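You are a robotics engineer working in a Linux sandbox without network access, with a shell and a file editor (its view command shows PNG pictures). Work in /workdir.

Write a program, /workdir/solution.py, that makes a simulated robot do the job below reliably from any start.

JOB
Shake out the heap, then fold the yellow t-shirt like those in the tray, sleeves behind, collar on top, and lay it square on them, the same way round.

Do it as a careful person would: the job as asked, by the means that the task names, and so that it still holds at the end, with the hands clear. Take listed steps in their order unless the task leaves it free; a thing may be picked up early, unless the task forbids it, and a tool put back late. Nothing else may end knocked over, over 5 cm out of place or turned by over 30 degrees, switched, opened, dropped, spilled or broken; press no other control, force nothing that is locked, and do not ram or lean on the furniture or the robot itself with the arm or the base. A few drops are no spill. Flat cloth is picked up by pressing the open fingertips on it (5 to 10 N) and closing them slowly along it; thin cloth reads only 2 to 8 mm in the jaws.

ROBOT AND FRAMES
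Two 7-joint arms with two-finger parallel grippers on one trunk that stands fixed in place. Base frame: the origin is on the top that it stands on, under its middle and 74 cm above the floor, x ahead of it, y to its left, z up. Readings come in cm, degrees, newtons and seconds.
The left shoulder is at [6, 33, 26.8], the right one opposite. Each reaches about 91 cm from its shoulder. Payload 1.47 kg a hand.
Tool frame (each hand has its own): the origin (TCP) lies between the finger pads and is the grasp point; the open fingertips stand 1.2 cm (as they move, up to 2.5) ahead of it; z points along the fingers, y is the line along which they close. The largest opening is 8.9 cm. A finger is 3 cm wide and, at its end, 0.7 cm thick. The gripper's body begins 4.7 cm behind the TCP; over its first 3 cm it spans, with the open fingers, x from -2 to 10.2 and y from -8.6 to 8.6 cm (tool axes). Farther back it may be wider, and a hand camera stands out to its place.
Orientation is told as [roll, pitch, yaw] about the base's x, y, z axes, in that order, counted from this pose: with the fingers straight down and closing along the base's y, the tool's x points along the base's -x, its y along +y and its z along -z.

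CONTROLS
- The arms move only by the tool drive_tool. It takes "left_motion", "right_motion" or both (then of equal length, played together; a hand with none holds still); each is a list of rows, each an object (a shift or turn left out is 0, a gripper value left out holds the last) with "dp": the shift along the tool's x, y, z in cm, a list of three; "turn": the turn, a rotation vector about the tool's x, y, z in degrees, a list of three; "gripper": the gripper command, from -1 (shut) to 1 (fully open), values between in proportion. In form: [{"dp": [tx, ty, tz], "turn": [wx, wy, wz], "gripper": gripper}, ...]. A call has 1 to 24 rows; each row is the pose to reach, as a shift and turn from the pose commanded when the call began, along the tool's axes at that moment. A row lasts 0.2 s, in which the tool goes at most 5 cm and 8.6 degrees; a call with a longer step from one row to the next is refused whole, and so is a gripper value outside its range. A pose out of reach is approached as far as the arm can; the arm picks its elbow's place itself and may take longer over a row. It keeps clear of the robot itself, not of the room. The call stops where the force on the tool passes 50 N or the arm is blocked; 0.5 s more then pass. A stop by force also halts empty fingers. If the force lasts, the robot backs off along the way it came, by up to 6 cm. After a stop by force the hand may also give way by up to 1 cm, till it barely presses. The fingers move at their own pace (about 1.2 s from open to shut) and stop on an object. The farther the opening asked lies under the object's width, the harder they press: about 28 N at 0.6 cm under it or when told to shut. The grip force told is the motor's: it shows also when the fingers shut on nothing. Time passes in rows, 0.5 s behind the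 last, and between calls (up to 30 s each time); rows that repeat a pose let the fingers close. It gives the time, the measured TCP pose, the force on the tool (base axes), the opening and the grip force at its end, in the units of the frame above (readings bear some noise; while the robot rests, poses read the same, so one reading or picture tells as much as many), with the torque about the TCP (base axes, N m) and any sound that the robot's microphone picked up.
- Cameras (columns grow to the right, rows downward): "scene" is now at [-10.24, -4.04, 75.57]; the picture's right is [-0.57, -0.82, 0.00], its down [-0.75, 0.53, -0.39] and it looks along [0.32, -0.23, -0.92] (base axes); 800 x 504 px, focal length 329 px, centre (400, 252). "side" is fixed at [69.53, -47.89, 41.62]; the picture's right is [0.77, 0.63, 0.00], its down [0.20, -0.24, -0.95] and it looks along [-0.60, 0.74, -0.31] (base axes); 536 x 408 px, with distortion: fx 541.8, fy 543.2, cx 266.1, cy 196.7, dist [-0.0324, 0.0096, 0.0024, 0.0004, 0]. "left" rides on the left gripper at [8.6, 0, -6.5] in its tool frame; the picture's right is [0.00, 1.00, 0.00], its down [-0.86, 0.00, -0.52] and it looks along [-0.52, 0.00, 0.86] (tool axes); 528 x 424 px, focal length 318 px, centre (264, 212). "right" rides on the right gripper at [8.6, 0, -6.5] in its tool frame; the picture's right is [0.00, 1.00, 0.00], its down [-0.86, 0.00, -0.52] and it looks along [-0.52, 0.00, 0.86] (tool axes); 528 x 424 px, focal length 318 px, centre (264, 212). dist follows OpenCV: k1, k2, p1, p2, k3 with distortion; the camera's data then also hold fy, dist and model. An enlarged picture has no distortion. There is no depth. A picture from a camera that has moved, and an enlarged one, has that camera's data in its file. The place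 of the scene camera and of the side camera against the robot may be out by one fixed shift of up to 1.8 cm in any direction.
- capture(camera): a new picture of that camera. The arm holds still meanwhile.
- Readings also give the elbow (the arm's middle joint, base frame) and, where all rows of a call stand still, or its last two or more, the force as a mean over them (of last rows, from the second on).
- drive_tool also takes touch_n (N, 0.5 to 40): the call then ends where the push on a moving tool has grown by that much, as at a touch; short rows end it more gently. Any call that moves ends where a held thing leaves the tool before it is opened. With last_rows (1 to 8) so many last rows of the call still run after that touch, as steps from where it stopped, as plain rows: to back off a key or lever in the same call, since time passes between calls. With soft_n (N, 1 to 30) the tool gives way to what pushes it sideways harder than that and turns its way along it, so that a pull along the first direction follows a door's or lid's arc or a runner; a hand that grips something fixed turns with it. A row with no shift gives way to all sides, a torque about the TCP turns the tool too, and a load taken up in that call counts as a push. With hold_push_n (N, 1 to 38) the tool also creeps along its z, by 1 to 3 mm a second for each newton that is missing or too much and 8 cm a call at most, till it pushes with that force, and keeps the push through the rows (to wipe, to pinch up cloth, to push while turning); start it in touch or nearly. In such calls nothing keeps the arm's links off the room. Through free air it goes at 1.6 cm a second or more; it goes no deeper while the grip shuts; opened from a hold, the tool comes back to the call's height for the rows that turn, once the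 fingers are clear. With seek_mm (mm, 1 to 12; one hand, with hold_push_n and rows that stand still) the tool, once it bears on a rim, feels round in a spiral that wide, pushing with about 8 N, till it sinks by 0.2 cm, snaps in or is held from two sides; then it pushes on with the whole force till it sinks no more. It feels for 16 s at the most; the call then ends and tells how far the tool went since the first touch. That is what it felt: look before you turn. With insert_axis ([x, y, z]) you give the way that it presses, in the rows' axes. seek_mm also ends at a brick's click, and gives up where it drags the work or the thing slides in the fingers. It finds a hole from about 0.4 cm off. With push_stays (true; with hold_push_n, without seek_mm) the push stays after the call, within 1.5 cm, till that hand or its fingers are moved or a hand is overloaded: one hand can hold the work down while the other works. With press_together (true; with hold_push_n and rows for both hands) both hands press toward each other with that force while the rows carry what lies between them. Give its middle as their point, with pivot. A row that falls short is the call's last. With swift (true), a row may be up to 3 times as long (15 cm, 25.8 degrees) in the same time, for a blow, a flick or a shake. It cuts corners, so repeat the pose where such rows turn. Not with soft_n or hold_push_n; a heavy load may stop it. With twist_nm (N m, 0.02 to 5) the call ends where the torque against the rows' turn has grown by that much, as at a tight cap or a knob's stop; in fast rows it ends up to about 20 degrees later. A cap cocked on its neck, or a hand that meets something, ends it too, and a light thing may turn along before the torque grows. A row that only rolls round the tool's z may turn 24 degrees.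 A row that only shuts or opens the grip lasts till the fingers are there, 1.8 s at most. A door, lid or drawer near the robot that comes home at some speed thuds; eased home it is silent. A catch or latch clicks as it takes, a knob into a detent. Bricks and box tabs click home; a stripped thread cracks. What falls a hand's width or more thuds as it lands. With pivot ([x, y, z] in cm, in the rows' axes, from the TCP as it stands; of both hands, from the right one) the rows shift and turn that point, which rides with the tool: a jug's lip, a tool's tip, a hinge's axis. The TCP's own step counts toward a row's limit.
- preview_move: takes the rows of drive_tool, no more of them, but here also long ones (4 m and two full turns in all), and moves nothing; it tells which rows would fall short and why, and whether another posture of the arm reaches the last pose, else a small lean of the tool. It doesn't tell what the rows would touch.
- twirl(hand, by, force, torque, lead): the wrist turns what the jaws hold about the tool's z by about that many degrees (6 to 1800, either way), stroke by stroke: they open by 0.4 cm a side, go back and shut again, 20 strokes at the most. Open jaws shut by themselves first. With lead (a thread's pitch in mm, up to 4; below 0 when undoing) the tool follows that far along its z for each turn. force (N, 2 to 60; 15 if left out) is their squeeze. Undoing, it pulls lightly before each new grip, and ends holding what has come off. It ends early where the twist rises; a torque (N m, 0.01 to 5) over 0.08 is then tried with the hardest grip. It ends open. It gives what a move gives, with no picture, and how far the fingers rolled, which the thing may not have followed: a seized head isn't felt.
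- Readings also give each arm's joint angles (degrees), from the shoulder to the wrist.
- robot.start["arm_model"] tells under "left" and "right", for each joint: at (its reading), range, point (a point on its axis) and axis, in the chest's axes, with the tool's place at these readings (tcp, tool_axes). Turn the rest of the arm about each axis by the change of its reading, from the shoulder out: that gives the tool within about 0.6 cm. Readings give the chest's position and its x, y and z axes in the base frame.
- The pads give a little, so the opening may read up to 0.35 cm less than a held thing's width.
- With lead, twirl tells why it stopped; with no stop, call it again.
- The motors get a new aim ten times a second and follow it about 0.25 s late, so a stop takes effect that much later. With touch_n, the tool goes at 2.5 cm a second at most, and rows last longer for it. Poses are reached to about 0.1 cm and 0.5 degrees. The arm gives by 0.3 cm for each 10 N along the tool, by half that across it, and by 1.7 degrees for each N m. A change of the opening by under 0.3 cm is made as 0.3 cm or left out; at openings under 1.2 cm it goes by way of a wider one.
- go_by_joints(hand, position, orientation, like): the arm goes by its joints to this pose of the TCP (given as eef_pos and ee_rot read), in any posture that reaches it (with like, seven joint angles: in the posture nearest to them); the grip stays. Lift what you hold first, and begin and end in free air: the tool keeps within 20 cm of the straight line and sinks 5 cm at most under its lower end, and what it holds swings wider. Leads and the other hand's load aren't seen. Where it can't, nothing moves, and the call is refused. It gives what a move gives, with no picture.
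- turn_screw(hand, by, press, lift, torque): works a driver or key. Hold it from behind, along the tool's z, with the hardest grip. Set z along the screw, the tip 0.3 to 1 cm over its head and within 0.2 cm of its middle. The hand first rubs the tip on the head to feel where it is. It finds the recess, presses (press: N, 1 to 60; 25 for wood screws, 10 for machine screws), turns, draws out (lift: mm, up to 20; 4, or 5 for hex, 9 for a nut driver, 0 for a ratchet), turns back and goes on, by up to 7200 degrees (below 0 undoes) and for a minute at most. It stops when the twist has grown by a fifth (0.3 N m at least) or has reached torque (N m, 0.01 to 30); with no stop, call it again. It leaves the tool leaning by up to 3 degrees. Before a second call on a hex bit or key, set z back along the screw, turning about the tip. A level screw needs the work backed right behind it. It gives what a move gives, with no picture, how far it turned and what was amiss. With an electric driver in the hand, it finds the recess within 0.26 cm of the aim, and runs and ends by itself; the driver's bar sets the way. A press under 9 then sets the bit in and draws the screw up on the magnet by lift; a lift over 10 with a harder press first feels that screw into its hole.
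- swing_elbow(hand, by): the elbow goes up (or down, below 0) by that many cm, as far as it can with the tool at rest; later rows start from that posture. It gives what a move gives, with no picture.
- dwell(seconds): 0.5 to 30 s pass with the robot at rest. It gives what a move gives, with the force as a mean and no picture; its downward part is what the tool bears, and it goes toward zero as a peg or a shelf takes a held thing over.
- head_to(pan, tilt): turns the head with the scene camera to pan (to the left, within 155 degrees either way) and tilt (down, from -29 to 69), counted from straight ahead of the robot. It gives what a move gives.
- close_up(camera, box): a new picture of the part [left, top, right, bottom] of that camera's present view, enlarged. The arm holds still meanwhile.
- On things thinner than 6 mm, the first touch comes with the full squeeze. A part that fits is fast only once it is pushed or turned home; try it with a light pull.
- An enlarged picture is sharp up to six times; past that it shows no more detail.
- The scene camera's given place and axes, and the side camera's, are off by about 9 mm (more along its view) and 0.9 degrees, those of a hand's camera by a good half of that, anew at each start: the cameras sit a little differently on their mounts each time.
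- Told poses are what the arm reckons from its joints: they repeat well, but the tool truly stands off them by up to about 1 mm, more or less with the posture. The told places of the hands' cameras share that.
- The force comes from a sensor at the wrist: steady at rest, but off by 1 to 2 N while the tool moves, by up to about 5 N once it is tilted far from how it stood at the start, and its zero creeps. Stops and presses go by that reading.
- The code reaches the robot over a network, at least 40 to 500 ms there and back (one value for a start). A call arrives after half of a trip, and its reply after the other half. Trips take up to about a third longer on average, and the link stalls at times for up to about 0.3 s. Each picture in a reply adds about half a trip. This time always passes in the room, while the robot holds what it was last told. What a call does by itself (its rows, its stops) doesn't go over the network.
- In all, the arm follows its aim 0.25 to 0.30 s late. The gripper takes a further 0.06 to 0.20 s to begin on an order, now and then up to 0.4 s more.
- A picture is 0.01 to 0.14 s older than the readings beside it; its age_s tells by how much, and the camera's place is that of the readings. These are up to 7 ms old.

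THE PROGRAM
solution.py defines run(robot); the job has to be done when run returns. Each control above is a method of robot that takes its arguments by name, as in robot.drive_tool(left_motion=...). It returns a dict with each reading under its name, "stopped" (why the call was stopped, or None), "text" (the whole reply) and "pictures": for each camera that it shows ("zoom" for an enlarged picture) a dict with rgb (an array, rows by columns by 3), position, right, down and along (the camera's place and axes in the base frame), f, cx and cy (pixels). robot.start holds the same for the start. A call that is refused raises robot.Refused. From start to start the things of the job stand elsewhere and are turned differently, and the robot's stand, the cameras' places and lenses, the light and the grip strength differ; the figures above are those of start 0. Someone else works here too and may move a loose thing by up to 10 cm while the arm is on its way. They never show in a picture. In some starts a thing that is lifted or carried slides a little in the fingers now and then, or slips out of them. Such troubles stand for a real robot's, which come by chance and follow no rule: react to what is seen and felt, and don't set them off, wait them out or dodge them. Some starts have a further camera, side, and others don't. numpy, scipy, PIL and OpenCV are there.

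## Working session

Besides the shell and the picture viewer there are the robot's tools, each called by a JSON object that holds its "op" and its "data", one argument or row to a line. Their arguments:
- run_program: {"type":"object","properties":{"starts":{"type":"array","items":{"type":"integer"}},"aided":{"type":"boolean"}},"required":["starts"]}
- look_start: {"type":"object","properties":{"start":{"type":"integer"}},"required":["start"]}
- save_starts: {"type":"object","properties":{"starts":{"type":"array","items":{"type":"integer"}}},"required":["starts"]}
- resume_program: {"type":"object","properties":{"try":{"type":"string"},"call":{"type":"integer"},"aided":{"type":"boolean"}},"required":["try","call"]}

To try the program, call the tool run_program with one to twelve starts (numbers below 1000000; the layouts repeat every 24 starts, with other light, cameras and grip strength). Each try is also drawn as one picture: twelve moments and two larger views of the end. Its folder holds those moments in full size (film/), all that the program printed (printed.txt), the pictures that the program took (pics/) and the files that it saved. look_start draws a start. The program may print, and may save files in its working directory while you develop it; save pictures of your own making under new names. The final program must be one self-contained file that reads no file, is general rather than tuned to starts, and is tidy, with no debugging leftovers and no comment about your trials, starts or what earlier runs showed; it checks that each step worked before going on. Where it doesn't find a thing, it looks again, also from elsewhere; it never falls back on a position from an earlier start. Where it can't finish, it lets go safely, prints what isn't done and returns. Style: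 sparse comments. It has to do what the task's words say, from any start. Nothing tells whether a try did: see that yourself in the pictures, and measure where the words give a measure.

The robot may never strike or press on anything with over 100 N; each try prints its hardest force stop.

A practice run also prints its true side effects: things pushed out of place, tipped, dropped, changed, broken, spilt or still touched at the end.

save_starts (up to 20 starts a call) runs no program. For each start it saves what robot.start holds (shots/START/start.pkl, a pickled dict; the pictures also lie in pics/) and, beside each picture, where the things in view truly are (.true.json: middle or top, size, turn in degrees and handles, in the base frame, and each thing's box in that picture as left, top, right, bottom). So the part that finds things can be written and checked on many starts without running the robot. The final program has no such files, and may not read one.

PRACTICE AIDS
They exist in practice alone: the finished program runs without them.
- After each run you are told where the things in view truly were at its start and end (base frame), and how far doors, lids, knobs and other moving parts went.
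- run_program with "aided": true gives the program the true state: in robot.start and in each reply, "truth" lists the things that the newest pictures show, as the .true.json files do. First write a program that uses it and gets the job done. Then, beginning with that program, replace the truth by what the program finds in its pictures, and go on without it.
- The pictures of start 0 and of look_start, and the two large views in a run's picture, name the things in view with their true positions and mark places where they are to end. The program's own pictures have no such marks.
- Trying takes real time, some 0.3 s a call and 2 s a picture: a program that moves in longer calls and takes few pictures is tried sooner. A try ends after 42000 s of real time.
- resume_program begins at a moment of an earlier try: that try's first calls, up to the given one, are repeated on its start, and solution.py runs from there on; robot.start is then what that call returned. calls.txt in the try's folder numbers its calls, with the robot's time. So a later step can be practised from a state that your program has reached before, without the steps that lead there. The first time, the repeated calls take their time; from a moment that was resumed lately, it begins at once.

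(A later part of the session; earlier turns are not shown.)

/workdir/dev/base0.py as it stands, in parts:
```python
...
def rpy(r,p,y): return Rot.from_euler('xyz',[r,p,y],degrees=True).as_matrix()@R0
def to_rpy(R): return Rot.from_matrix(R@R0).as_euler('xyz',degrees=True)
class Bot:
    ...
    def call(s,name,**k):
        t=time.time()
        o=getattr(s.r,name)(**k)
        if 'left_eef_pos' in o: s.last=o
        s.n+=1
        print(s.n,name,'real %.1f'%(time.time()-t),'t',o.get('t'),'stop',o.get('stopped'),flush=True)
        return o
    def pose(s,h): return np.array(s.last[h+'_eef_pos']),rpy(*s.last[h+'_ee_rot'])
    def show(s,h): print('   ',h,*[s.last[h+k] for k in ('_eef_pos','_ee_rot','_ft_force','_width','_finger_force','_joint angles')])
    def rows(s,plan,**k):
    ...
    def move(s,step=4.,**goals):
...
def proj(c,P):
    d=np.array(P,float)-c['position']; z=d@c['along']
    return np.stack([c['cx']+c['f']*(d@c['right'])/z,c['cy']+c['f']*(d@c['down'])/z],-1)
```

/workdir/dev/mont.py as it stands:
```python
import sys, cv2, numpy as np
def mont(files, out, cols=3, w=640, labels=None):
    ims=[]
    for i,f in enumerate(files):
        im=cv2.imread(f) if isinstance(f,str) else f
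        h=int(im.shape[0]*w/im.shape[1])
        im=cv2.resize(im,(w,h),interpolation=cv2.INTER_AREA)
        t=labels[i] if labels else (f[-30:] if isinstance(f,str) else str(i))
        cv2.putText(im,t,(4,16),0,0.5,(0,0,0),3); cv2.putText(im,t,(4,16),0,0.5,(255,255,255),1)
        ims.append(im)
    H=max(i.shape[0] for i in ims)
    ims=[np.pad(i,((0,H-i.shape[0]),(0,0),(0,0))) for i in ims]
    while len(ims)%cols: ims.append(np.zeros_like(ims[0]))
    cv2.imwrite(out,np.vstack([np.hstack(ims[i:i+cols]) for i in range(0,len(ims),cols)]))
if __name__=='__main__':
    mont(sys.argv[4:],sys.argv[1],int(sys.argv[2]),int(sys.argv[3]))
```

View /workdir/runs/004_start3/film.png

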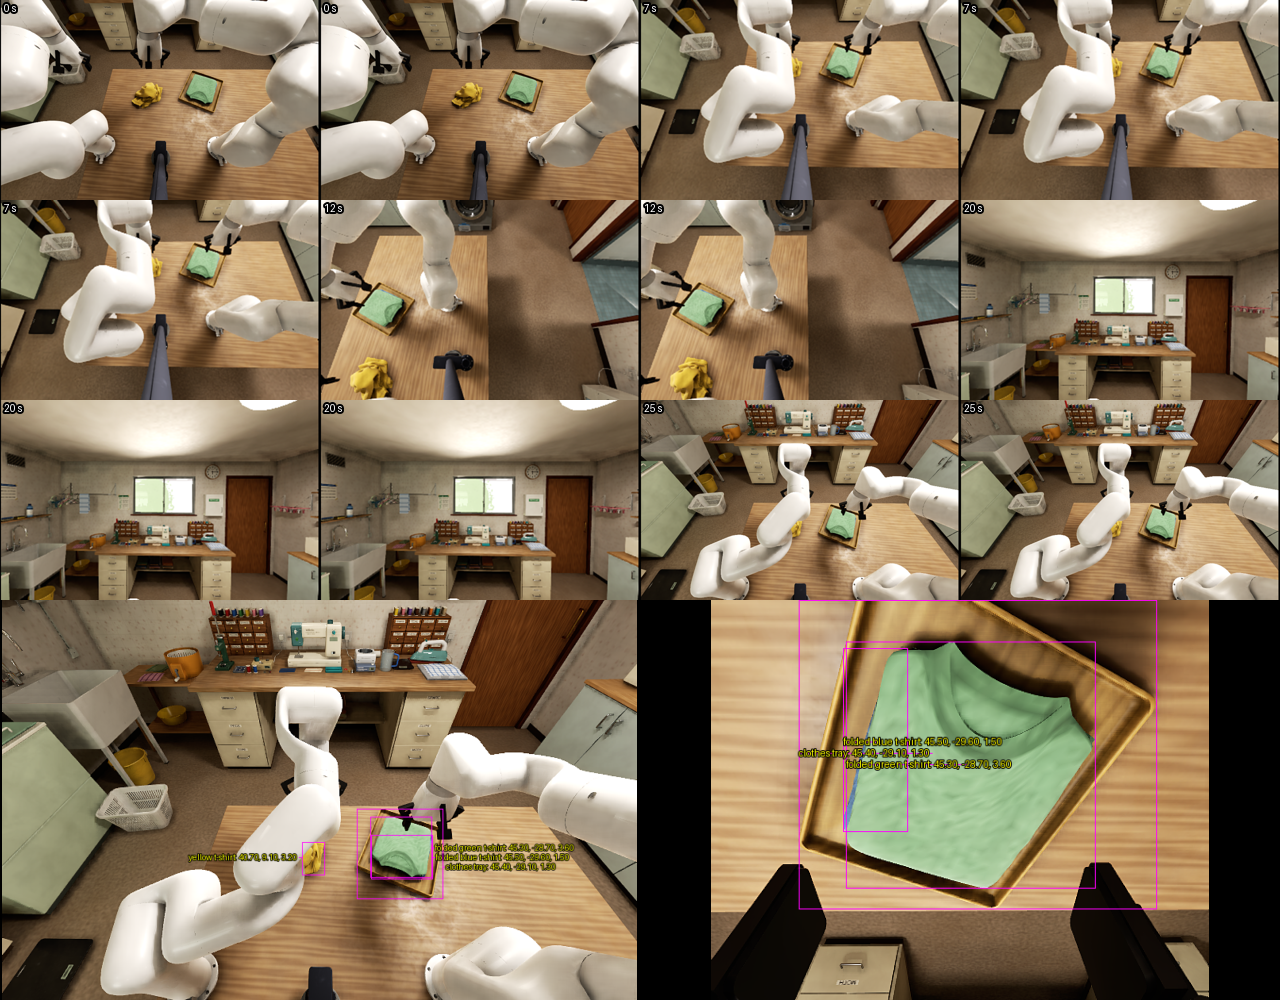

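```bash
cd /workdir; python3 dev/mont.py view/a.jpg 2 800 runs/004_start3/pics/00{1_zoom,2_zoom,4_left,5_right}.png; python3 - <<'E'
import pickle
for i in range(24):
    d=pickle.load(open(f'/workdir/shots/{i}/start.pkl','rb'))
    c=d['pictures']['scene']
    print(i,d['left_eef_pos'],d['left_joint angles'],d['right_eef_pos'],d['right_joint angles'],d['head pan, tilt'],c['position'],c['f'],d['pictures']['left']['f'],'side' in d['pictures'])
E
```

```text
0 [46.13, 21.77, 24.32] [82.0, -22.5, -59.2, 125.0, -20.7, 68.3, -147.1] [43.61, -15.49, 23.9] [83.5, -18.9, -53.2, 126.1, -16.5, 66.3, -141.4] [-35.1, 66.9] [-10.24  -4.04  75.57] 329.3 317.9 True
1 [42.16, 19.08, 23.89] [37.9, -16.7, -15.4, 131.7, -4.8, 64.6, -154.8] [44.09, -13.98, 24.17] [51.9, -9.8, -24.0, 124.3, -4.4, 64.6, -150.0] [-31.3, 60.8] [-9.1  -4.19 76.38] 351.4 317.9 True
2 [37.26, 11.9, 34.09] [60.8, -21.5, -21.8, 118.0, -7.9, 82.0, -138.5] [43.34, -16.27, 28.65] [82.9, -22.5, -50.3, 120.7, -17.8, 74.8, -140.4] [-12.8, 69.5] [-9.59 -1.45 75.26] 388.2 317.9 True
3 [36.24, 39.24, 32.78] [-44.2, -37.2, 23.2, 130.2, 13.8, 84.7, 153.4] [38.87, 4.87, 32.68] [45.4, 4.3, 3.8, 95.6, -0.3, 80.1, -130.7] [0.2, 58.7] [-7.580e+00  2.000e-02  7.669e+01] 310.5 317.9 True
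4 [43.7, 15.25, 25.91] [39.6, -11.6, -13.3, 123.8, -2.8, 67.5, -152.4] [41.64, -20.22, 27.44] [79.8, -32.0, -49.1, 127.4, -24.4, 76.1, -138.4] [-15.5, 62.9] [-8.56 -2.06 76.08] 374.0 317.9 True
5 [43.03, 17.06, 29.22] [39.4, -15.1, -14.3, 121.5, -3.9, 73.2, -153.3] [40.88, -21.63, 27.5] [78.2, -35.2, -48.1, 129.0, -26.0, 77.6, -138.1] [-25.9, 68.1] [-9.85 -2.99 75.43] 309.8 317.9 True
6 [47.05, 24.13, 25.17] [80.4, -23.0, -60.2, 123.3, -21.2, 70.0, -150.2] [41.61, -20.24, 31.62] [80.4, -32.1, -46.9, 121.1, -23.1, 82.7, -138.6] [-20.6, 66.0] [-9.27 -2.53 75.68] 389.4 317.9 True
7 [35.76, 16.0, 33.0] [61.7, -29.7, -24.3, 125.1, -11.9, 82.6, -138.2] [44.2, -13.77, 28.13] [56.4, -11.0, -27.4, 118.6, -5.4, 71.3, -148.9] [-20.2, 68.2] [-9.62 -2.35 75.41] 411.6 317.9 True
8 [43.93, 14.37, 24.86] [80.7, -15.5, -50.0, 123.5, -13.0, 67.2, -143.2] [41.4, -20.72, 31.3] [79.8, -33.1, -46.7, 122.1, -23.7, 82.7, -138.6] [-15.8, 69.0] [-9.58 -1.81 75.32] 353.2 317.9 True
9 [44.05, 46.57, 24.81] [-70.6, -19.8, 45.9, 127.2, 15.1, 67.5, 147.6] [38.88, 4.2, 31.54] [44.7, 3.3, 3.9, 98.8, -0.1, 77.9, -131.2] [7.2, 52.4] [-6.72  1.17 77.66] 325.2 317.9 True
10 [43.81, 15.04, 28.9] [40.0, -11.9, -13.2, 119.2, -2.9, 72.5, -152.1] [44.21, -13.66, 28.63] [54.5, -10.8, -25.4, 117.7, -4.9, 72.2, -149.1] [-7.5, 65.7] [-8.81 -0.94 75.72] 312.3 317.9 True
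11 [42.54, 18.16, 29.99] [39.2, -17.0, -14.8, 122.0, -4.5, 74.6, -154.0] [35.75, -16.01, 33.62] [59.1, -29.1, -22.3, 124.1, -10.7, 83.3, -139.3] [-42.1, 64.3] [-10.44  -5.02  75.9 ] 412.9 317.9 True
12 [41.7, 20.07, 24.53] [37.5, -18.7, -15.9, 132.3, -5.5, 65.8, -155.3] [35.16, -17.21, 33.19] [61.8, -32.3, -24.9, 126.3, -12.9, 83.8, -138.0] [-20.0, 68.2] [-9.61 -2.33 75.42] 385.4 317.9 True
13 [37.37, 11.81, 30.97] [60.8, -21.4, -22.4, 123.1, -8.2, 77.0, -138.3] [43.62, -15.58, 28.63] [83.2, -20.9, -50.5, 119.9, -16.7, 74.3, -140.8] [-32.6, 64.0] [-9.64 -4.07 75.94] 322.6 317.9 True
14 [47.06, 22.13, 28.35] [75.8, -18.6, -53.8, 118.2, -15.6, 73.6, -152.0] [42.53, -18.12, 23.89] [82.2, -25.9, -52.8, 129.5, -22.0, 68.4, -139.3] [-30.7, 60.9] [-9.07 -4.11 76.36] 408.9 317.9 True
15 [43.47, 15.78, 26.34] [39.4, -12.6, -13.6, 124.0, -3.1, 68.2, -152.7] [41.31, -20.83, 31.93] [79.6, -33.2, -46.2, 121.2, -23.4, 83.7, -138.7] [-10.6, 66.4] [-9.   -1.31 75.63] 333.8 317.9 True
16 [42.42, 18.57, 28.39] [38.7, -17.4, -15.1, 124.8, -4.7, 72.0, -154.2] [41.35, -20.98, 29.52] [79.8, -34.1, -47.8, 125.1, -25.0, 80.2, -137.9] [-35.7, 68.8] [-10.55  -3.91  75.34] 318.1 317.9 True
17 [43.81, 15.05, 26.97] [39.8, -11.5, -13.3, 122.0, -2.8, 69.1, -152.2] [43.99, -14.37, 28.38] [83.4, -17.8, -50.7, 118.7, -14.3, 73.2, -141.8] [-14.6, 59.6] [-7.99 -2.08 76.55] 355.2 317.9 True
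18 [36.17, 49.22, 34.2] [-52.0, -27.9, 18.0, 123.1, 8.4, 83.8, 143.2] [39.04, 3.19, 31.29] [43.2, 2.1, 4.5, 100.6, -0.2, 77.4, -132.3] [5.4, 57.4] [-7.42  0.82 76.87] 319.6 317.9 True
19 [41.3, 20.92, 25.25] [37.3, -20.4, -16.3, 132.5, -6.1, 67.3, -155.7] [42.06, -19.33, 31.26] [81.6, -30.3, -48.0, 120.5, -22.3, 81.6, -138.6] [-12.3, 66.5] [-9.07 -1.52 75.61] 299.2 317.9 True
20 [42.3, 48.14, 27.54] [-28.2, -16.3, 4.9, 125.8, 1.5, 70.5, 156.1] [46.19, 2.69, 33.13] [33.5, 12.1, 9.4, 85.1, -2.0, 83.0, -137.0] [11.3, 56.0] [-7.35  1.73 77.08] 308.6 317.9 True
21 [41.41, 20.69, 25.68] [37.5, -20.3, -16.2, 131.6, -6.0, 68.0, -155.6] [37.24, -12.18, 31.38] [49.4, -20.8, -13.1, 123.0, -4.7, 77.3, -141.9] [-9.3, 60.3] [-7.95 -1.32 76.45] 332.8 317.9 True
22 [36.56, 14.0, 32.57] [61.4, -25.7, -23.4, 123.3, -10.1, 80.6, -138.3] [42.96, -17.16, 25.12] [82.7, -24.0, -52.2, 126.8, -20.0, 69.6, -139.8] [-36.2, 47.1] [-7.89 -5.94 78.55] 340.2 317.9 True
23 [42.67, 17.91, 24.57] [38.4, -15.1, -14.7, 129.2, -4.2, 65.5, -154.1] [43.09, -16.9, 23.72] [83.0, -22.5, -53.3, 128.1, -19.5, 67.0, -140.2] [-8.8, 70.4] [-9.67 -0.98 75.16] 335.4 317.9 True
```

View /workdir/view/a.jpg

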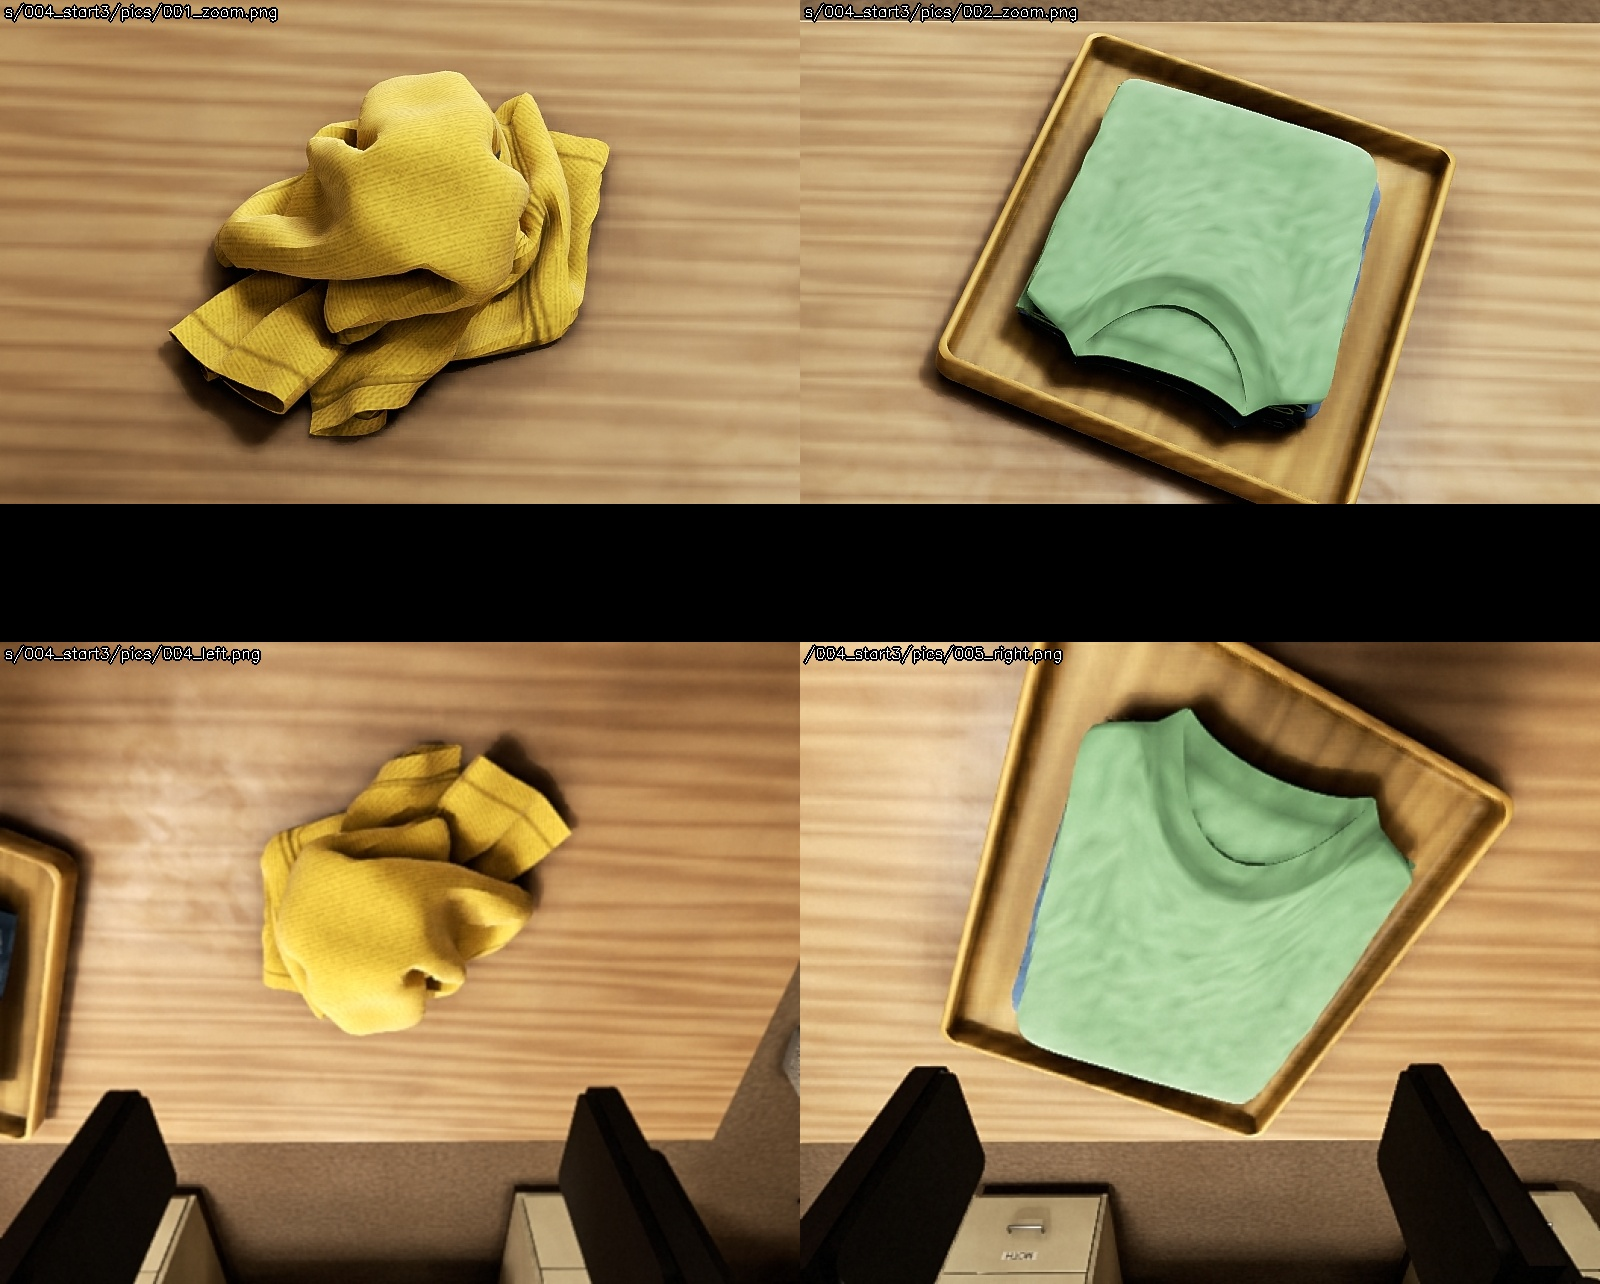

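```bash
cd /workdir; cat >> dev/base0.py <<'E'
class Arm:
    def __init__(s,m,chest=(0,0,26.8)):
        s.at=np.array(m['at']); s.lim=np.array(m['range']); s.pt=np.array(m['point'])+chest; s.ax=np.array(m['axis']); s.ax/=np.linalg.norm(s.ax,axis=1)[:,None]
        s.tcp=np.array(m['tcp'])+chest; s.R=np.array(m['tool_axes']).T
    def fk(s,q):
        R=np.eye(3); t=np.zeros(3); P=[];A=[]
        Rs=Rot.from_rotvec(s.ax*np.radians(np.array(q)-s.at)[:,None]).as_matrix()
        for i in range(7):
            P.append(R@s.pt[i]+t);A.append(R@s.ax[i])
            t=t+R@(s.pt[i]-Rs[i]@s.pt[i]); R=R@Rs[i]
        return R@s.tcp+t,R@s.R,np.array(P),np.array(A)
    def ik(s,p,R,q=None):
        p=np.array(p,float)
        w=p-R[:,2]*24.7-s.pt[0]
        if q is None:
            q=np.array([np.degrees(np.arctan2(w[1],w[0]))*s.ax[0,2],0,0,110,0,60,0.])
            Q=s.fk(q)[1]; a=s.fk(q)[3][6]
            al=Rot.align_vectors([R[:,2]],[Q[:,2]])[0].as_matrix()
            x=al@Q[:,0]; q[6]=np.degrees(np.arctan2(np.cross(x,R[:,0])@(al@a),x@R[:,0]))
        q=np.array(q,float)
        for it in range(80):
            t,Q,P,A=s.fk(q)
            e=np.r_[p-t,20*Rot.from_matrix(R@Q.T).as_rotvec()]
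            if np.linalg.norm(e)<.05: break
            J=np.r_[np.cross(A,t-P).T,20*A.T]; J[:,2]=0
            d=np.degrees(J.T@np.linalg.solve(J@J.T+4*np.eye(6),e))
            q=np.clip(q+d*min(1,20/np.abs(d).max()),s.lim[:,0]+2,s.lim[:,1]-2)
        return q,np.linalg.norm(e)
def go(b,h,p,R):
    q,e=Arm(MODEL(b)[h]).ik(p,R)
    print('ik',q.round(),e)
    o=b.call('go_by_joints',hand=h,position=list(map(float,p)),orientation=to_rpy(R).tolist(),like=q.tolist()); b.show(h); return o
def MODEL(b): return b.r.start['arm_model']
def tr(o):
    for t in o.get('truth',[]):
        if 'yellow' in t['name']: print('   T',{k:t[k] for k in t if k not in('name','box','corners')})
def zoom(b,P,rad,cam='scene',c=None):
    c=c or b.call('capture',camera=cam)['pictures'][cam]
    u=proj(c,P); H,W=c['rgb'].shape[:2]; h=min(H/2,rad*c['f']/((np.array(P)-c['position'])@c['along'])); w=h*W/H
    u=np.clip(u,[w,h],[W-w,H-h])
    o=b.call('close_up',camera=cam,box=[int(u[0]-w),int(u[1]-h),int(u[0]+w),int(u[1]+h)]); tr(o); return o['pictures']['zoom']
def grip(b,n=1,**k):
    hs={h:k.pop(h) for h in('left','right') if h in k}
    return b.rows({h:[(*b.pose(h),g)]*n for h,g in hs.items()},**k)
E
python3 - <<'E'
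import sys; sys.path.insert(0,'dev')
from base0 import *
np.set_printoptions(suppress=True,precision=2)
d=pickle.load(open('shots/3/start.pkl','rb'))
for h in('left','right'):
    a=Arm(d['arm_model'][h]); print(a.fk([0]*7))
    print(a.ik([40,9,5],rpy(0,0,180)), a.ik([35,0,60],rpy(0,0,180)))
a=Arm(d['arm_model']['left']); r=a.fk([-106.3, -73.9, 67.3, 70.4, 77.6, 155.4, 175.3]); print(r[0],to_rpy(r[1]))
E
cat dev/base0.py - > solution.py <<'E'
def run(robot):
    b=Bot(robot)
    go(b,'right',[35,-35,30],rpy(0,0,180))
    go(b,'left',[41,9,25],rpy(0,0,180))
    b.call('head_to',pan=0,tilt=50)
    b.move(left=([43,7,5],))
    o=grip(b,left=-1); print(o['text'])
    o=b.move(left=([32,10,55],)); tr(o)
    zoom(b,[32,10,35],28)
    p,R=b.pose('left')
    o=b.rows({'left':[(p+[0,0,-12*(i%2==0)],R,None) for i in range(8)]+[(p,R,None)]*6},swift=True)
    zoom(b,[32,10,35],28)
    b.call('capture',camera='side')
    o=b.call('dwell',seconds=1); b.show('left')
E
```

```text
(array([ -4.09,  32.99, 115.03]), array([[-1., -0.,  0.],
       [ 0., -1.,  0.],
       [ 0.,  0.,  1.]]), array([[  6.  ,  33.  ,  26.8 ],
       [  6.  ,  33.  ,  26.8 ],
       [  6.  ,  33.01,  56.1 ],
       [ 11.25,  33.01,  56.1 ],
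       [  3.51,  33.  ,  90.35],
       [  3.51,  33.  ,  90.35],
       [ -4.09,  33.  , 100.05]]), array([[ 0.,  0., -1.],
       [ 0.,  1.,  0.],
       [ 0.,  0., -1.],
       [ 0.,  1.,  0.],
       [ 0.,  0., -1.],
       [ 0.,  1.,  0.],
       [-0., -0., -1.]]))
(array([ 35.2 ,   8.76,   0.  , 140.06,   0.  ,  31.18,  35.2 ]), np.float64(0.0015963064079750804)) (array([ 48.68,  14.48,   0.  ,  35.15,   0.  , 126.86,  48.68]), np.float64(2.7364918594453447))
(array([ -4.09, -32.99, 115.03]), array([[-1., -0.,  0.],
       [ 0., -1.,  0.],
       [ 0.,  0.,  1.]]), array([[  6.  , -33.  ,  26.8 ],
       [  6.  , -33.  ,  26.8 ],
       [  6.  , -33.  ,  56.1 ],
       [ 11.25, -33.01,  56.1 ],
       [  3.5 , -33.  ,  90.35],
       [  3.5 , -33.  ,  90.35],
       [ -4.1 , -33.  , 100.05]]), array([[ 0.,  0.,  1.],
       [ 0.,  1.,  0.],
       [ 0., -0.,  1.],
       [ 0.,  1.,  0.],
       [ 0.,  0.,  1.],
       [ 0.,  1.,  0.],
       [ 0.,  0.,  1.]]))
(array([ 51.  ,  27.27,   0.  , 111.72,  -0.  ,  40.98,  51.  ]), np.float64(0.015359794716419796)) (array([ 48.68,  14.43,   0.  ,  35.24,  -0.  , 126.79,  48.68]), np.float64(2.7407572176139325))
[39.11  2.03 29.17] [ 0.36 39.22  0.19]
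```

{"op": "run_program", "data": {
  "starts": [3],
  "aided": true
}}

```text
start 3: the program ran to its end; ended at 27 s after 13 calls; force stops 0; side effects: kid tee is still touched; picture: runs/005_start3/film.png
truly, at the start (base frame, cm): yellow t-shirt middle [40.7, 9.1, 3.2], its own corners (two of the hem, then the upper outer ends) [[48.6, 9.6, 0.1], [41.4, 8.7, 0.1], [35.8, 18.9, 0.1], [46.2, 1.4, 0.1]], the middle of its top edge [32.3, 11.3, 0.5], 20% lying open; folded green t-shirt middle [45.3, -28.7, 3.6], turned 66.0 degrees
truly, at the end (base frame, cm): yellow t-shirt middle [30.1, 10.5, 49.2], its own corners (two of the hem, then the upper outer ends) [[35.3, 10.6, 43.7], [31.5, 10.0, 48.1], [26.5, 14.5, 37.8], [33.3, 7.8, 38.7]], the middle of its top edge [23.6, 10.0, 42.1], 12% lying open; folded green t-shirt middle [45.3, -28.7, 3.6], turned 66.0 degrees; folded blue t-shirt middle [45.5, -29.6, 1.5], turned 63.0 degrees; clothes tray middle [45.4, -29.1, 1.3], turned -25.0 degrees
0.1, 0.0, 179.9] [-0.2, 0.3, 0.4] 8.88 0.0 [32.4, -9.3, 1.9, 123.4, 0.3, 66.0, 34.1]
3 head_to real 5.4 t 8.3 stop None
4 drive_tool real 18.0 t 10.4 stop None
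    left [43.03, 6.92, 4.99] [-0.1, -0.1, -180.0] [0.3, 0.0, 0.6] 8.88 0.3 [32.1, 14.3, 3.0, 132.1, -1.3, 33.7, 36.1]
5 drive_tool real 67.9 t 13.9 stop None
    left [43.02, 6.93, 4.98] [-0.1, -0.1, -179.9] [0.0, 0.2, 1.4] 0.89 27.8 [32.1, 14.3, 3.0, 132.1, -1.5, 33.8, 36.3]
t: 13.9
left_eef_pos: [43.02, 6.93, 4.98]
left_ee_rot: [-0.1, -0.1, -179.9]
left_ft_force: [0.0, 0.2, 1.4]
left_mean force: [0.06, 0.25, 0.71]
left_moment: [0.05, -0.02, 0.01]
left_width: 0.89
left_finger_force: 27.8
left_joint angles: [32.1, 14.3, 3.0, 132.1, -1.5, 33.8, 36.3]
left_elbow: [16.3, 26.2, 53.9]
right_eef_pos: [35.05, -35.0, 29.97]
right_ee_rot: [0.0, 0.0, -180.0]
right_ft_force: [0.0, 0.0, -0.5]
right_mean force: [0.12, 0.04, -0.31]
right_moment: [-0.01, 0.0, 0.0]
right_width: 8.88
right_finger_force: 0.0
right_joint angles: [-4.2, -37.3, 0.2, 137.8, 0.1, 79.5, -4.1]
right_elbow: [-7.49, -32.0, 53.29]
left joints allow a turn about the tool's z of: [250.0, -180.0]
chest position: [-0.01, -0.01, 26.8]
chest axes: [[1.0, 0.0, 0.0], [0.0, 1.0, 0.0], [0.0, 0.0, 1.0]]
head pan, tilt: [0.0, 49.9]
6 drive_tool real 85.7 t 17.4 stop None
    left [31.9, 10.08, 54.95] [-0.1, -0.1, -179.9] [0.2, 0.0, -1.0] 0.84 26.8 [34.3, -9.2, 5.8, 70.8, 1.0, 118.5, 40.5]
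   T {'centre': [29.9, 10.7, 49.4], 'top_z': 59.5, 'own_corners': [[36.7, 10.5, 44.3], [31.5, 9.8, 47.9], [26.2, 14.6, 38.3], [33.0, 6.9, 38.9]], 'lies_open': 0.13, 'neck': [22.3, 11.0, 43.0]}
7 capture real 9.7 t None stop None
8 close_up real 14.3 t None stop None
   T {'centre': [29.9, 10.7, 49.5], 'top_z': 59.5, 'own_corners': [[36.8, 10.5, 44.3], [31.5, 9.8, 47.9], [26.1, 14.8, 38.4], [33.0, 6.7, 38.9]], 'lies_open': 0.13, 'neck': [22.2, 11.1, 43.1]}
9 drive_tool real 105.7 t 23.2 stop None
    left [31.95, 10.11, 55.0] [-0.1, 0.0, -179.9] [-0.1, 0.1, -0.4] 0.84 26.7 [32.7, -9.1, 7.0, 70.5, 1.2, 118.6, 40.3]
10 capture real 10.9 t None stop None
11 close_up real 13.7 t None stop None
   T {'centre': [30.1, 10.5, 49.2], 'top_z': 59.6, 'own_corners': [[35.3, 10.6, 43.7], [31.5, 10.0, 48.1], [26.5, 14.5, 37.8], [33.3, 7.8, 38.7]], 'lies_open': 0.12, 'neck': [23.6, 10.0, 42.1]}
12 capture real 14.9 t None stop None
13 dwell real 53.5 t 26.8 stop None
    left [31.95, 10.11, 55.01] [-0.1, 0.0, -179.9] [-0.1, 0.1, -0.3] 0.84 26.4 [32.7, -9.1, 7.0, 70.5, 1.2, 118.5, 40.3]
```

```bash
cd /workdir; python3 dev/mont.py view/a.jpg 2 800 $(ls runs/005_start3/pics/*.png | grep -v 000_ | tail -4)
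```

```text
(no output)
```

View /workdir/view/a.jpg

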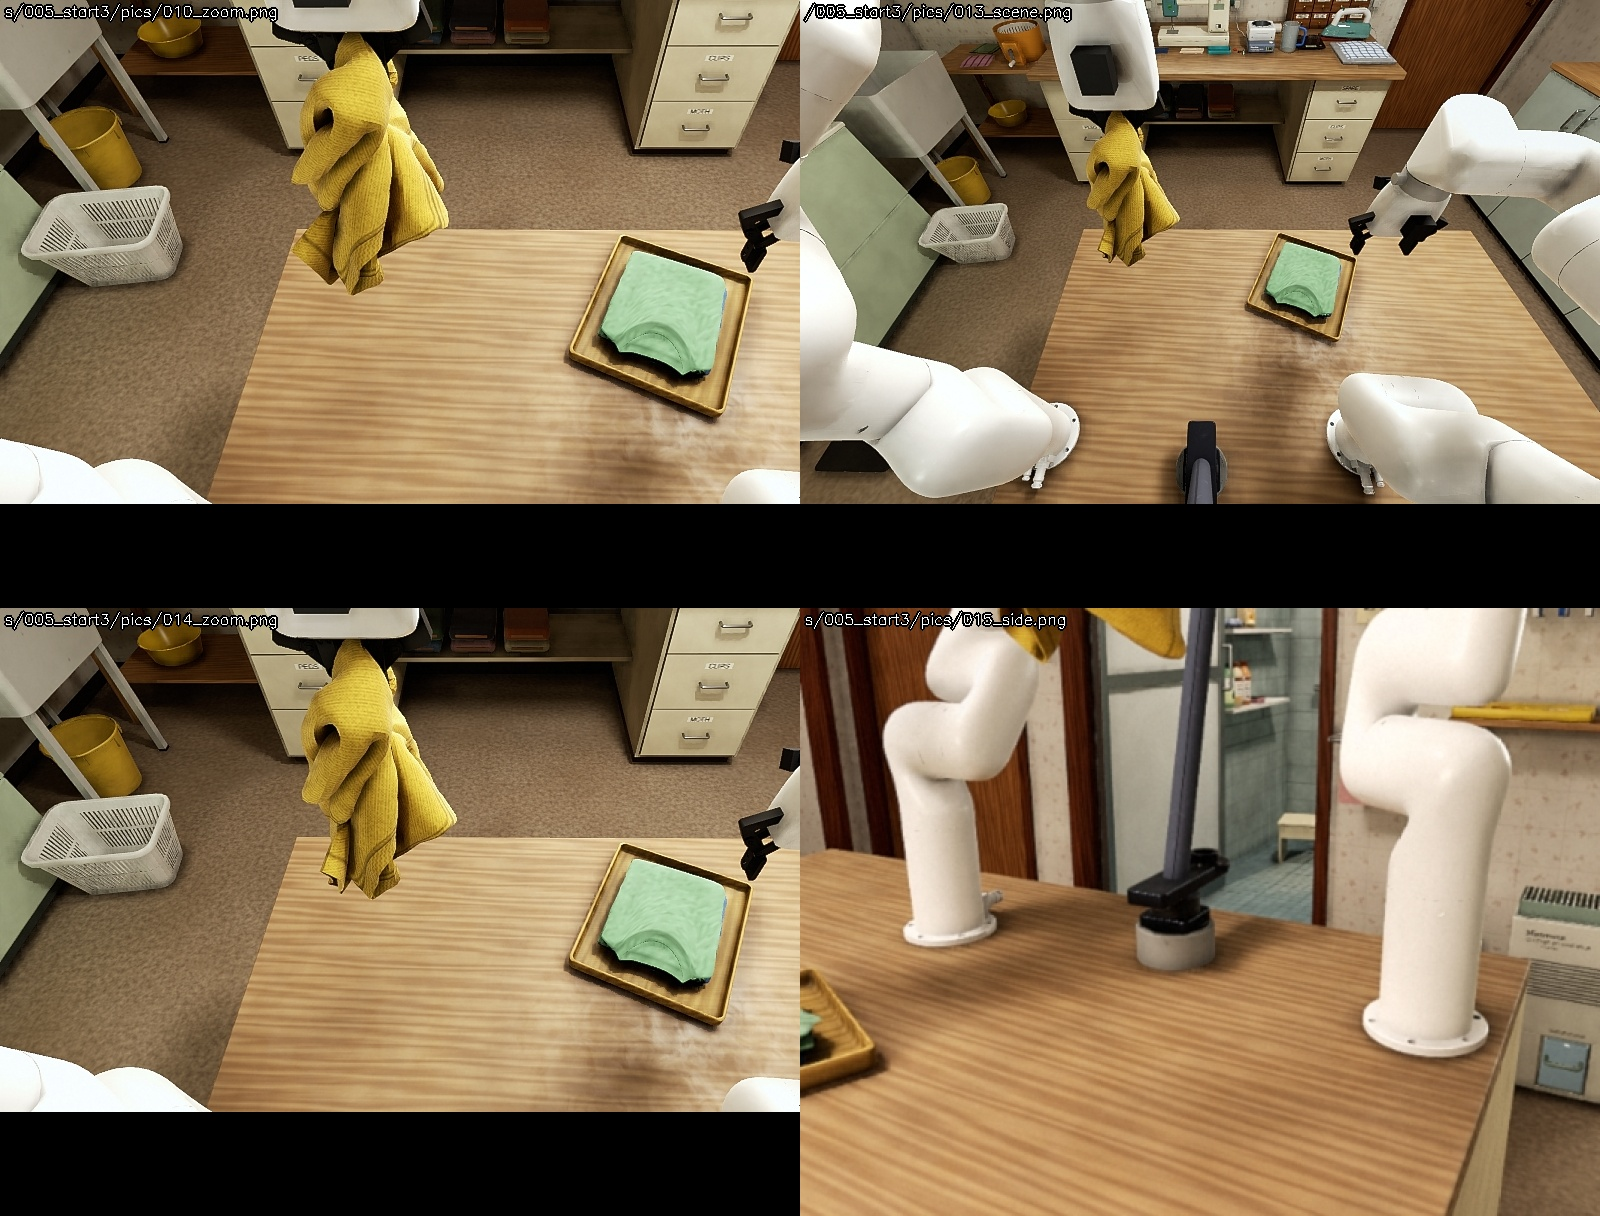

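{"op": "save_starts", "data": {
  "starts": [33,57,81,25,49,73,97,121,145,169,193,217,241,265]
}}

```text
shots/33: start.pkl, pics/000_scene.true.json, pics/000_right.true.json, pics/000_left.true.json, pics/000_side.true.json
shots/57: start.pkl, pics/000_scene.true.json, pics/000_right.true.json, pics/000_left.true.json, pics/000_side.true.json
shots/81: start.pkl, pics/000_scene.true.json, pics/000_right.true.json, pics/000_left.true.json, pics/000_side.true.json
shots/25: start.pkl, pics/000_scene.true.json, pics/000_right.true.json, pics/000_left.true.json, pics/000_side.true.json
shots/49: start.pkl, pics/000_scene.true.json, pics/000_right.true.json, pics/000_left.true.json, pics/000_side.true.json
shots/73: start.pkl, pics/000_scene.true.json, pics/000_right.true.json, pics/000_left.true.json, pics/000_side.true.json
shots/97: start.pkl, pics/000_scene.true.json, pics/000_right.true.json, pics/000_left.true.json, pics/000_side.true.json
shots/121: start.pkl, pics/000_scene.true.json, pics/000_right.true.json, pics/000_left.true.json, pics/000_side.true.json
shots/145: start.pkl, pics/000_scene.true.json, pics/000_right.true.json, pics/000_left.true.json, pics/000_side.true.json
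shots/169: start.pkl, pics/000_scene.true.json, pics/000_right.true.json, pics/000_left.true.json, pics/000_side.true.json
shots/193: start.pkl, pics/000_scene.true.json, pics/000_right.true.json, pics/000_left.true.json, pics/000_side.true.json
shots/217: start.pkl, pics/000_scene.true.json, pics/000_right.true.json, pics/000_left.true.json, pics/000_side.true.json
shots/241: start.pkl, pics/000_scene.true.json, pics/000_right.true.json, pics/000_left.true.json, pics/000_side.true.json
shots/265: start.pkl, pics/000_scene.true.json, pics/000_right.true.json, pics/000_left.true.json, pics/000_side.true.json
```

```bash
cd /workdir; cat > dev/ids.py <<'E'
import pickle,glob,os
ids={}
for f in glob.glob('/workdir/shots/*/start.pkl'):
    d=pickle.load(open(f,'rb')); c=d['pictures']['scene']
    ids[(float(c['f']),d['left_eef_pos'][0])]=int(f.split('/')[-2])
print('IDS=',ids)
print("def start_id(robot): return min(IDS.items(),key=lambda kv:abs(kv[0][0]-robot.start['pictures']['scene']['f'])+abs(kv[0][1]-robot.start['left_eef_pos'][0]))[1]")
E
python3 dev/ids.py | head -c 1500
cat >> dev/base0.py <<'E'
def gv(w): return w/4.45-1
def tip(w): return 5.5*np.sqrt(1-(w/11-.164)**2)-3.0
def path(b,step=4.5,hold=0,**k):
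    pl={h:k.pop(h) for h in('left','right') if h in k}
    cur={h:b.pose(h) for h in pl}; rows={h:[] for h in pl}
    for j in range(len(next(iter(pl.values())))):
        n=1;G={}
        for h in pl:
            g=pl[h][j]; p0,Q=cur[h]; p=np.array(g[0],float); R=g[1] if len(g)>1 and g[1] is not None else Q
            w=Rot.from_matrix(R@Q.T).as_rotvec(); G[h]=(p0,Q,p,w,g[2] if len(g)>2 else None); cur[h]=(p,R)
            n=max(n,int(np.ceil(np.linalg.norm(p-p0)/step)),int(np.ceil(np.degrees(np.linalg.norm(w))/(step*1.7))))
        for h,(p0,Q,p,w,g) in G.items(): rows[h]+=[(p0+(p-p0)*i/n,Rot.from_rotvec(w*i/n).as_matrix()@Q,g) for i in range(1,n+1)]
    for h in rows: rows[h]+=[rows[h][-1]]*hold
    return b.rows(rows,**k)
def pinch(b,w=4.5,**G):
    b.move(**{h:([*g,tip(w)+.3],None,gv(w)) for h,g in G.items()})
    o=b.rows({h:[(*b.pose(h),gv(x)) for x in [w,w,w]+list(np.linspace(w,0,6)[1:])] for h in G},hold_push_n=6)
    return o
E
(cat dev/base0.py; python3 dev/ids.py; cat) > solution.py <<'E'
def shake(b,hs,d=(0,0,-12),n=2):
    P={h:b.pose(h) for h in hs}
    return b.rows({h:[(p+np.array(d)*k,R,None) for k in [1,1,0,0]*n] for h,(p,R) in P.items()},swift=True)
def run(robot):
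    b=Bot(robot); sid=start_id(robot); print('start',sid,time.strftime('%H:%M:%S'))
    if sid==9:
        go(b,'left',[45,18,15],rpy(0,0,235)); go(b,'right',[57,-0.3,15],rpy(0,0,180))
        b.call('head_to',pan=10,tilt=55); c=b.call('capture',camera='scene')['pictures']['scene']
        grip(b,left=gv(4),right=gv(4))
        pinch(b,4,left=(46.3,17.6),right=(56.6,-0.3))
        tr(path(b,left=[([44,22,25],),([36,32,48],rpy(0,0,180))],right=[([52,-2,25],),([36,-4,48],)]))
        zoom(b,[36,14,30],30,c=c)
        tr(shake(b,('left','right')))
        tr(b.move(left=([36,42,48],),right=([36,-14,48],),touch_n=4))
        zoom(b,[36,14,30],30,c=c)
        yl=b.pose('left')[0][1]-1; yr=b.pose('right')[0][1]+1
        pts=[(27,42),(40,22),(68,3)]
        tr(path(b,left=[([x,yl,z],) for x,z in pts],right=[([x,yr,z],) for x,z in pts]))
        grip(b,left=0,right=0)
        tr(path(b,left=[([68,yl,12],),([40,60,30],)],right=[([68,yr,12],),([40,-40,30],)]))
        zoom(b,[46,14,0],30,c=c)
    elif sid in(1,33):
        go(b,'right',[30,-55,30],rpy(0,0,150))
        b.call('head_to',pan=0,tilt=55); c=b.call('capture',camera='scene')['pictures']['scene']
        g,yaw=((20.8,-10.6),145) if sid==1 else ((43.2,9.8),240)
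        go(b,'left',[*g,15],rpy(0,0,yaw)); grip(b,left=gv(4))
        pinch(b,4,left=g)
        tr(path(b,left=[([g[0]+4,g[1]+4,25],),([32,15,58],rpy(0,0,180))]))
        zoom(b,[32,15,35],30,c=c)
        tr(shake(b,('left',)))
        zoom(b,[32,15,35],30,c=c)
        tr(path(b,left=[([30,28,50],),([28,5,22],),([26,-22 if sid==1 else -14,3],)]))
        grip(b,left=0)
        p=b.pose('left')[0]
        tr(path(b,left=[(p+[0,0,15],),([40,45,30],)]))
        zoom(b,[28,0,0],25,c=c)
    else:
        go(b,'left',[15,65,30],rpy(0,0,240))
        if sid in (2,4,5):
            go(b,'right',[32,-15,12],rpy(0,0,215))
            p0,Q=b.pose('right')
            R={2:rpy(0,0,270),4:Rot.from_euler('y',25,degrees=True).as_matrix()@rpy(0,0,180),5:rpy(0,0,180)}[sid]
            for x in (0,5,10,14,18):
                for y in (-24,-20,-16,-12,-6,0):
                    o=robot.preview_move(right_motion=[{'dp':(Q.T@(np.array([x,y,2.5])-p0)).tolist(),'turn':Rot.from_matrix(Q.T@R).as_rotvec(degrees=True).tolist()}])
                    print(x,y,o['text'])
    if sid in(1,9,33):
        for i in range(3): b.call('dwell',seconds=.5)
    print('end',time.strftime('%H:%M:%S'))
    print('.'*2500)
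E
```

```text
IDS= {(310.5, 36.24): 3, (335.4, 42.67): 23, (359.7, 39.59): 33, (353.2, 43.93): 8, (309.8, 43.03): 5, (355.2, 43.81): 17, (347.7, 43.71): 265, (328.5, 35.55): 169, (332.8, 41.41): 21, (371.3, 36.52): 217, (325.2, 44.05): 9, (388.2, 37.26): 2, (353.4, 43.7): 145, (302.9, 36.91): 81, (381.5, 34.25): 57, (412.9, 42.54): 11, (311.4, 36.66): 25, (322.6, 37.37): 13, (389.4, 47.05): 6, (408.9, 47.06): 14, (299.2, 41.3): 19, (340.2, 36.88): 97, (349.5, 45.41): 49, (381.6, 35.42): 193, (411.6, 35.76): 7, (329.3, 46.13): 0, (339.7, 36.54): 121, (340.2, 36.56): 22, (308.6, 42.3): 20, (312.3, 43.81): 10, (319.6, 36.17): 18, (333.8, 43.47): 15, (385.4, 41.7): 12, (318.1, 42.42): 16, (374.0, 43.7): 4, (299.7, 35.81): 73, (351.4, 42.16): 1, (339.2, 35.13): 241}
def start_id(robot): return min(IDS.items(),key=lambda kv:abs(kv[0][0]-robot.start['pictures']['scene']['f'])+abs(kv[0][1]-robot.start['left_eef_pos'][0]))[1]
```

{"op": "run_program", "data": {
  "starts": [9,1,33,2,4,5],
  "aided": true
}}

```text
start 9: the program ran to its end; ended at 47 s after 19 calls; force stops 0; side effects: none; picture: runs/007_start9/film.png
truly, at the start (base frame, cm): yellow t-shirt middle [50.7, 9.1, 3.2], its own corners (two of the hem, then the upper outer ends) [[58.6, 9.5, 0.1], [51.4, 8.6, 0.1], [45.8, 18.9, 0.1], [56.2, 1.4, 0.1]], the middle of its top edge [42.3, 11.3, 0.5], 20% lying open; folded green t-shirt middle [54.1, -27.3, 3.6], turned 65.0 degrees
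truly, at the end (base frame, cm): yellow t-shirt middle [59.7, 18.1, 0.8], its own corners (two of the hem, then the upper outer ends) [[41.5, 2.6, 0.2], [41.4, 34.2, 0.2], [69.0, 37.4, 0.7], [69.6, -3.7, 0.1]], the middle of its top edge [58.3, 17.3, 0.7], 64% lying open; folded green t-shirt middle [54.1, -27.3, 3.6], turned 65.0 degrees; folded blue t-shirt middle [54.3, -28.2, 1.5], turned 63.0 degrees; clothes tray middle [54.2, -27.7, 1.3], turned -26.0 degrees
......................................................................................................................................................................................................................................................................................................................................................................................................................................................................................................................................................................................................................................................................................................................................................................................................................................................................................................................................................................................................................................................................................................................................................................................................................................................................................................................................................................................................................................................................................................................................................................................................................................................................................................................................................................................................................................................................................................................................................................................................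.............................................................................................................................................................................................................................................................................................................................................................................................................................................................................................................................................................................................

start 1: the program ran to its end; ended at 47 s after 18 calls; force stops 0; side effects: none; picture: runs/007_start1/film.png
truly, at the start (base frame, cm): yellow t-shirt middle [14.1, -15.7, 3.2], its own corners (two of the hem, then the upper outer ends) [[14.5, -23.6, 0.1], [13.6, -16.4, 0.1], [23.9, -10.8, 0.1], [6.4, -21.2, 0.1]], the middle of its top edge [16.3, -7.3, 0.5], 20% lying open
truly, at the end (base frame, cm): yellow t-shirt middle [25.6, -3.0, 1.4], its own corners (two of the hem, then the upper outer ends) [[33.2, 12.6, 0.2], [28.3, 2.9, 3.3], [28.4, -25.4, 1.8], [26.2, 18.2, 1.0]], the middle of its top edge [34.0, -5.6, 0.2], 42% lying open
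................................................................................................................................................................................................................................................................................................................................................................................................................................................................................................................................................................................................................................................................................................................................................................................................................................................................................................................................................................................................................................................................................................................................................................................................................................................................................................................................................................................................................................................................................................................................................................................................................................................................................................................................................................................................................................................................................................................................................................................................................................................................................................................................................................................................................................................................................................................................................................................................................................................................................................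...................................................................................................

start 33: the program ran to its end; ended at 46 s after 18 calls; force stops 0; side effects: none; picture: runs/007_start33/film.png
truly, at the start (base frame, cm): yellow t-shirt middle [50.7, 9.1, 3.2], its own corners (two of the hem, then the upper outer ends) [[58.6, 9.6, 0.1], [51.4, 8.7, 0.1], [45.8, 18.9, 0.1], [56.2, 1.4, 0.1]], the middle of its top edge [42.3, 11.3, 0.5], 20% lying open
truly, at the end (base frame, cm): yellow t-shirt middle [50.9, 9.0, 2.5], its own corners (two of the hem, then the upper outer ends) [[58.7, 9.6, 0.1], [51.4, 9.0, 0.1], [45.9, 18.9, 0.1], [56.4, 1.4, 0.1]], the middle of its top edge [42.8, 11.8, 0.4], 21% lying open
...............................................................................................................................................................................................................................................................................................................................................................................................................................................................................................................................................................................................................................................................................................................................................................................................................................................................................................................................................................................................................................................................................................................................................................................................................................................................................................................................................................................................................................................................................................................................................................................................................................................................................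....................................................................................................................................................................................................................................................................................................................................................................................................................................................................................................................................................................................................................................................................................................................................................................................................................................................................................................................

start 2: the program ran to its end; ended at 9 s after 32 calls; force stops 0; side effects: none; picture: runs/007_start2/film.png
truly, at the start (base frame, cm): yellow t-shirt middle [14.1, -15.7, 3.2], its own corners (two of the hem, then the upper outer ends) [[14.5, -23.6, 0.1], [13.6, -16.4, 0.1], [23.9, -10.8, 0.1], [6.4, -21.2, 0.1]], the middle of its top edge [16.3, -7.3, 0.5], 20% lying open
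truly, at the end (base frame, cm): yellow t-shirt middle [14.1, -15.7, 3.2], its own corners (two of the hem, then the upper outer ends) [[14.5, -23.6, 0.1], [13.6, -16.4, 0.1], [23.9, -10.8, 0.1], [6.4, -21.2, 0.1]], the middle of its top edge [16.3, -7.3, 0.5], 20% lying open
........................................................................................................................................................................................................................................................................................................................................................................................................................................................................................................................................................................................................................................................................................................................................................................................................................................................................................................................................................................................................................................................................................................................................................................................................................................................................................................................................................................................................................................................................................................................................................................................................................................................................................................................................................................................................................................................................................................................................................................................................................................................................................................................................................................................................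...........................................................................................................................................................................................................................................................................................................................................................................................

start 4: the program ran to its end; ended at 11 s after 32 calls; force stops 0; side effects: none; picture: runs/007_start4/film.png
truly, at the start (base frame, cm): yellow t-shirt middle [14.1, -15.7, 3.2], its own corners (two of the hem, then the upper outer ends) [[14.5, -23.6, 0.1], [13.6, -16.4, 0.1], [23.9, -10.8, 0.1], [6.4, -21.2, 0.1]], the middle of its top edge [16.3, -7.3, 0.5], 20% lying open
truly, at the end (base frame, cm): yellow t-shirt middle [14.1, -15.7, 3.2], its own corners (two of the hem, then the upper outer ends) [[14.5, -23.6, 0.1], [13.6, -16.4, 0.1], [23.9, -10.8, 0.1], [6.4, -21.2, 0.1]], the middle of its top edge [16.3, -7.3, 0.5], 20% lying open
.........................................................................................................................................................................................................................................................................................................................................................................................................................................................................................................................................................................................................................................................................................................................................................................................................................................................................................................................................................................................................................................................................................................................................................................................................................................................................................................................................................................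..........................................................................................................................................................................................................................................................................................................................................................................................................................................................................................................................................................................................................................................................................................................................................................................................................................................................................................................................................................................................................................................................................................................................................................................................................................

start 5: the program ran to its end; ended at 21 s after 32 calls; force stops 0; side effects: none; picture: runs/007_start5/film.png
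truly, at the start (base frame, cm): yellow t-shirt middle [14.1, -15.7, 3.2], its own corners (two of the hem, then the upper outer ends) [[14.5, -23.6, 0.1], [13.6, -16.4, 0.1], [23.9, -10.8, 0.1], [6.4, -21.2, 0.1]], the middle of its top edge [16.3, -7.3, 0.5], 20% lying open
truly, at the end (base frame, cm): yellow t-shirt middle [14.1, -15.7, 3.2], its own corners (two of the hem, then the upper outer ends) [[14.5, -23.6, 0.1], [13.6, -16.4, 0.1], [23.9, -10.8, 0.1], [6.4, -21.2, 0.1]], the middle of its top edge [16.3, -7.3, 0.5], 20% lying open
..............................................................................................................................................................................................................................................................................................................................................................................................................................................................................................................................................................................................................................................................................................................................................................................................................................................................................................................................................................................................................................................................................................................................................................................................................................................................................................................................................................................................................................................................................................................................................................................................................................................................................................................................................................................................................................................................................................................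.....................................................................................................................................................................................................................................................................................................................................................................................................................................................................................................................................................................................................................................................................................
```

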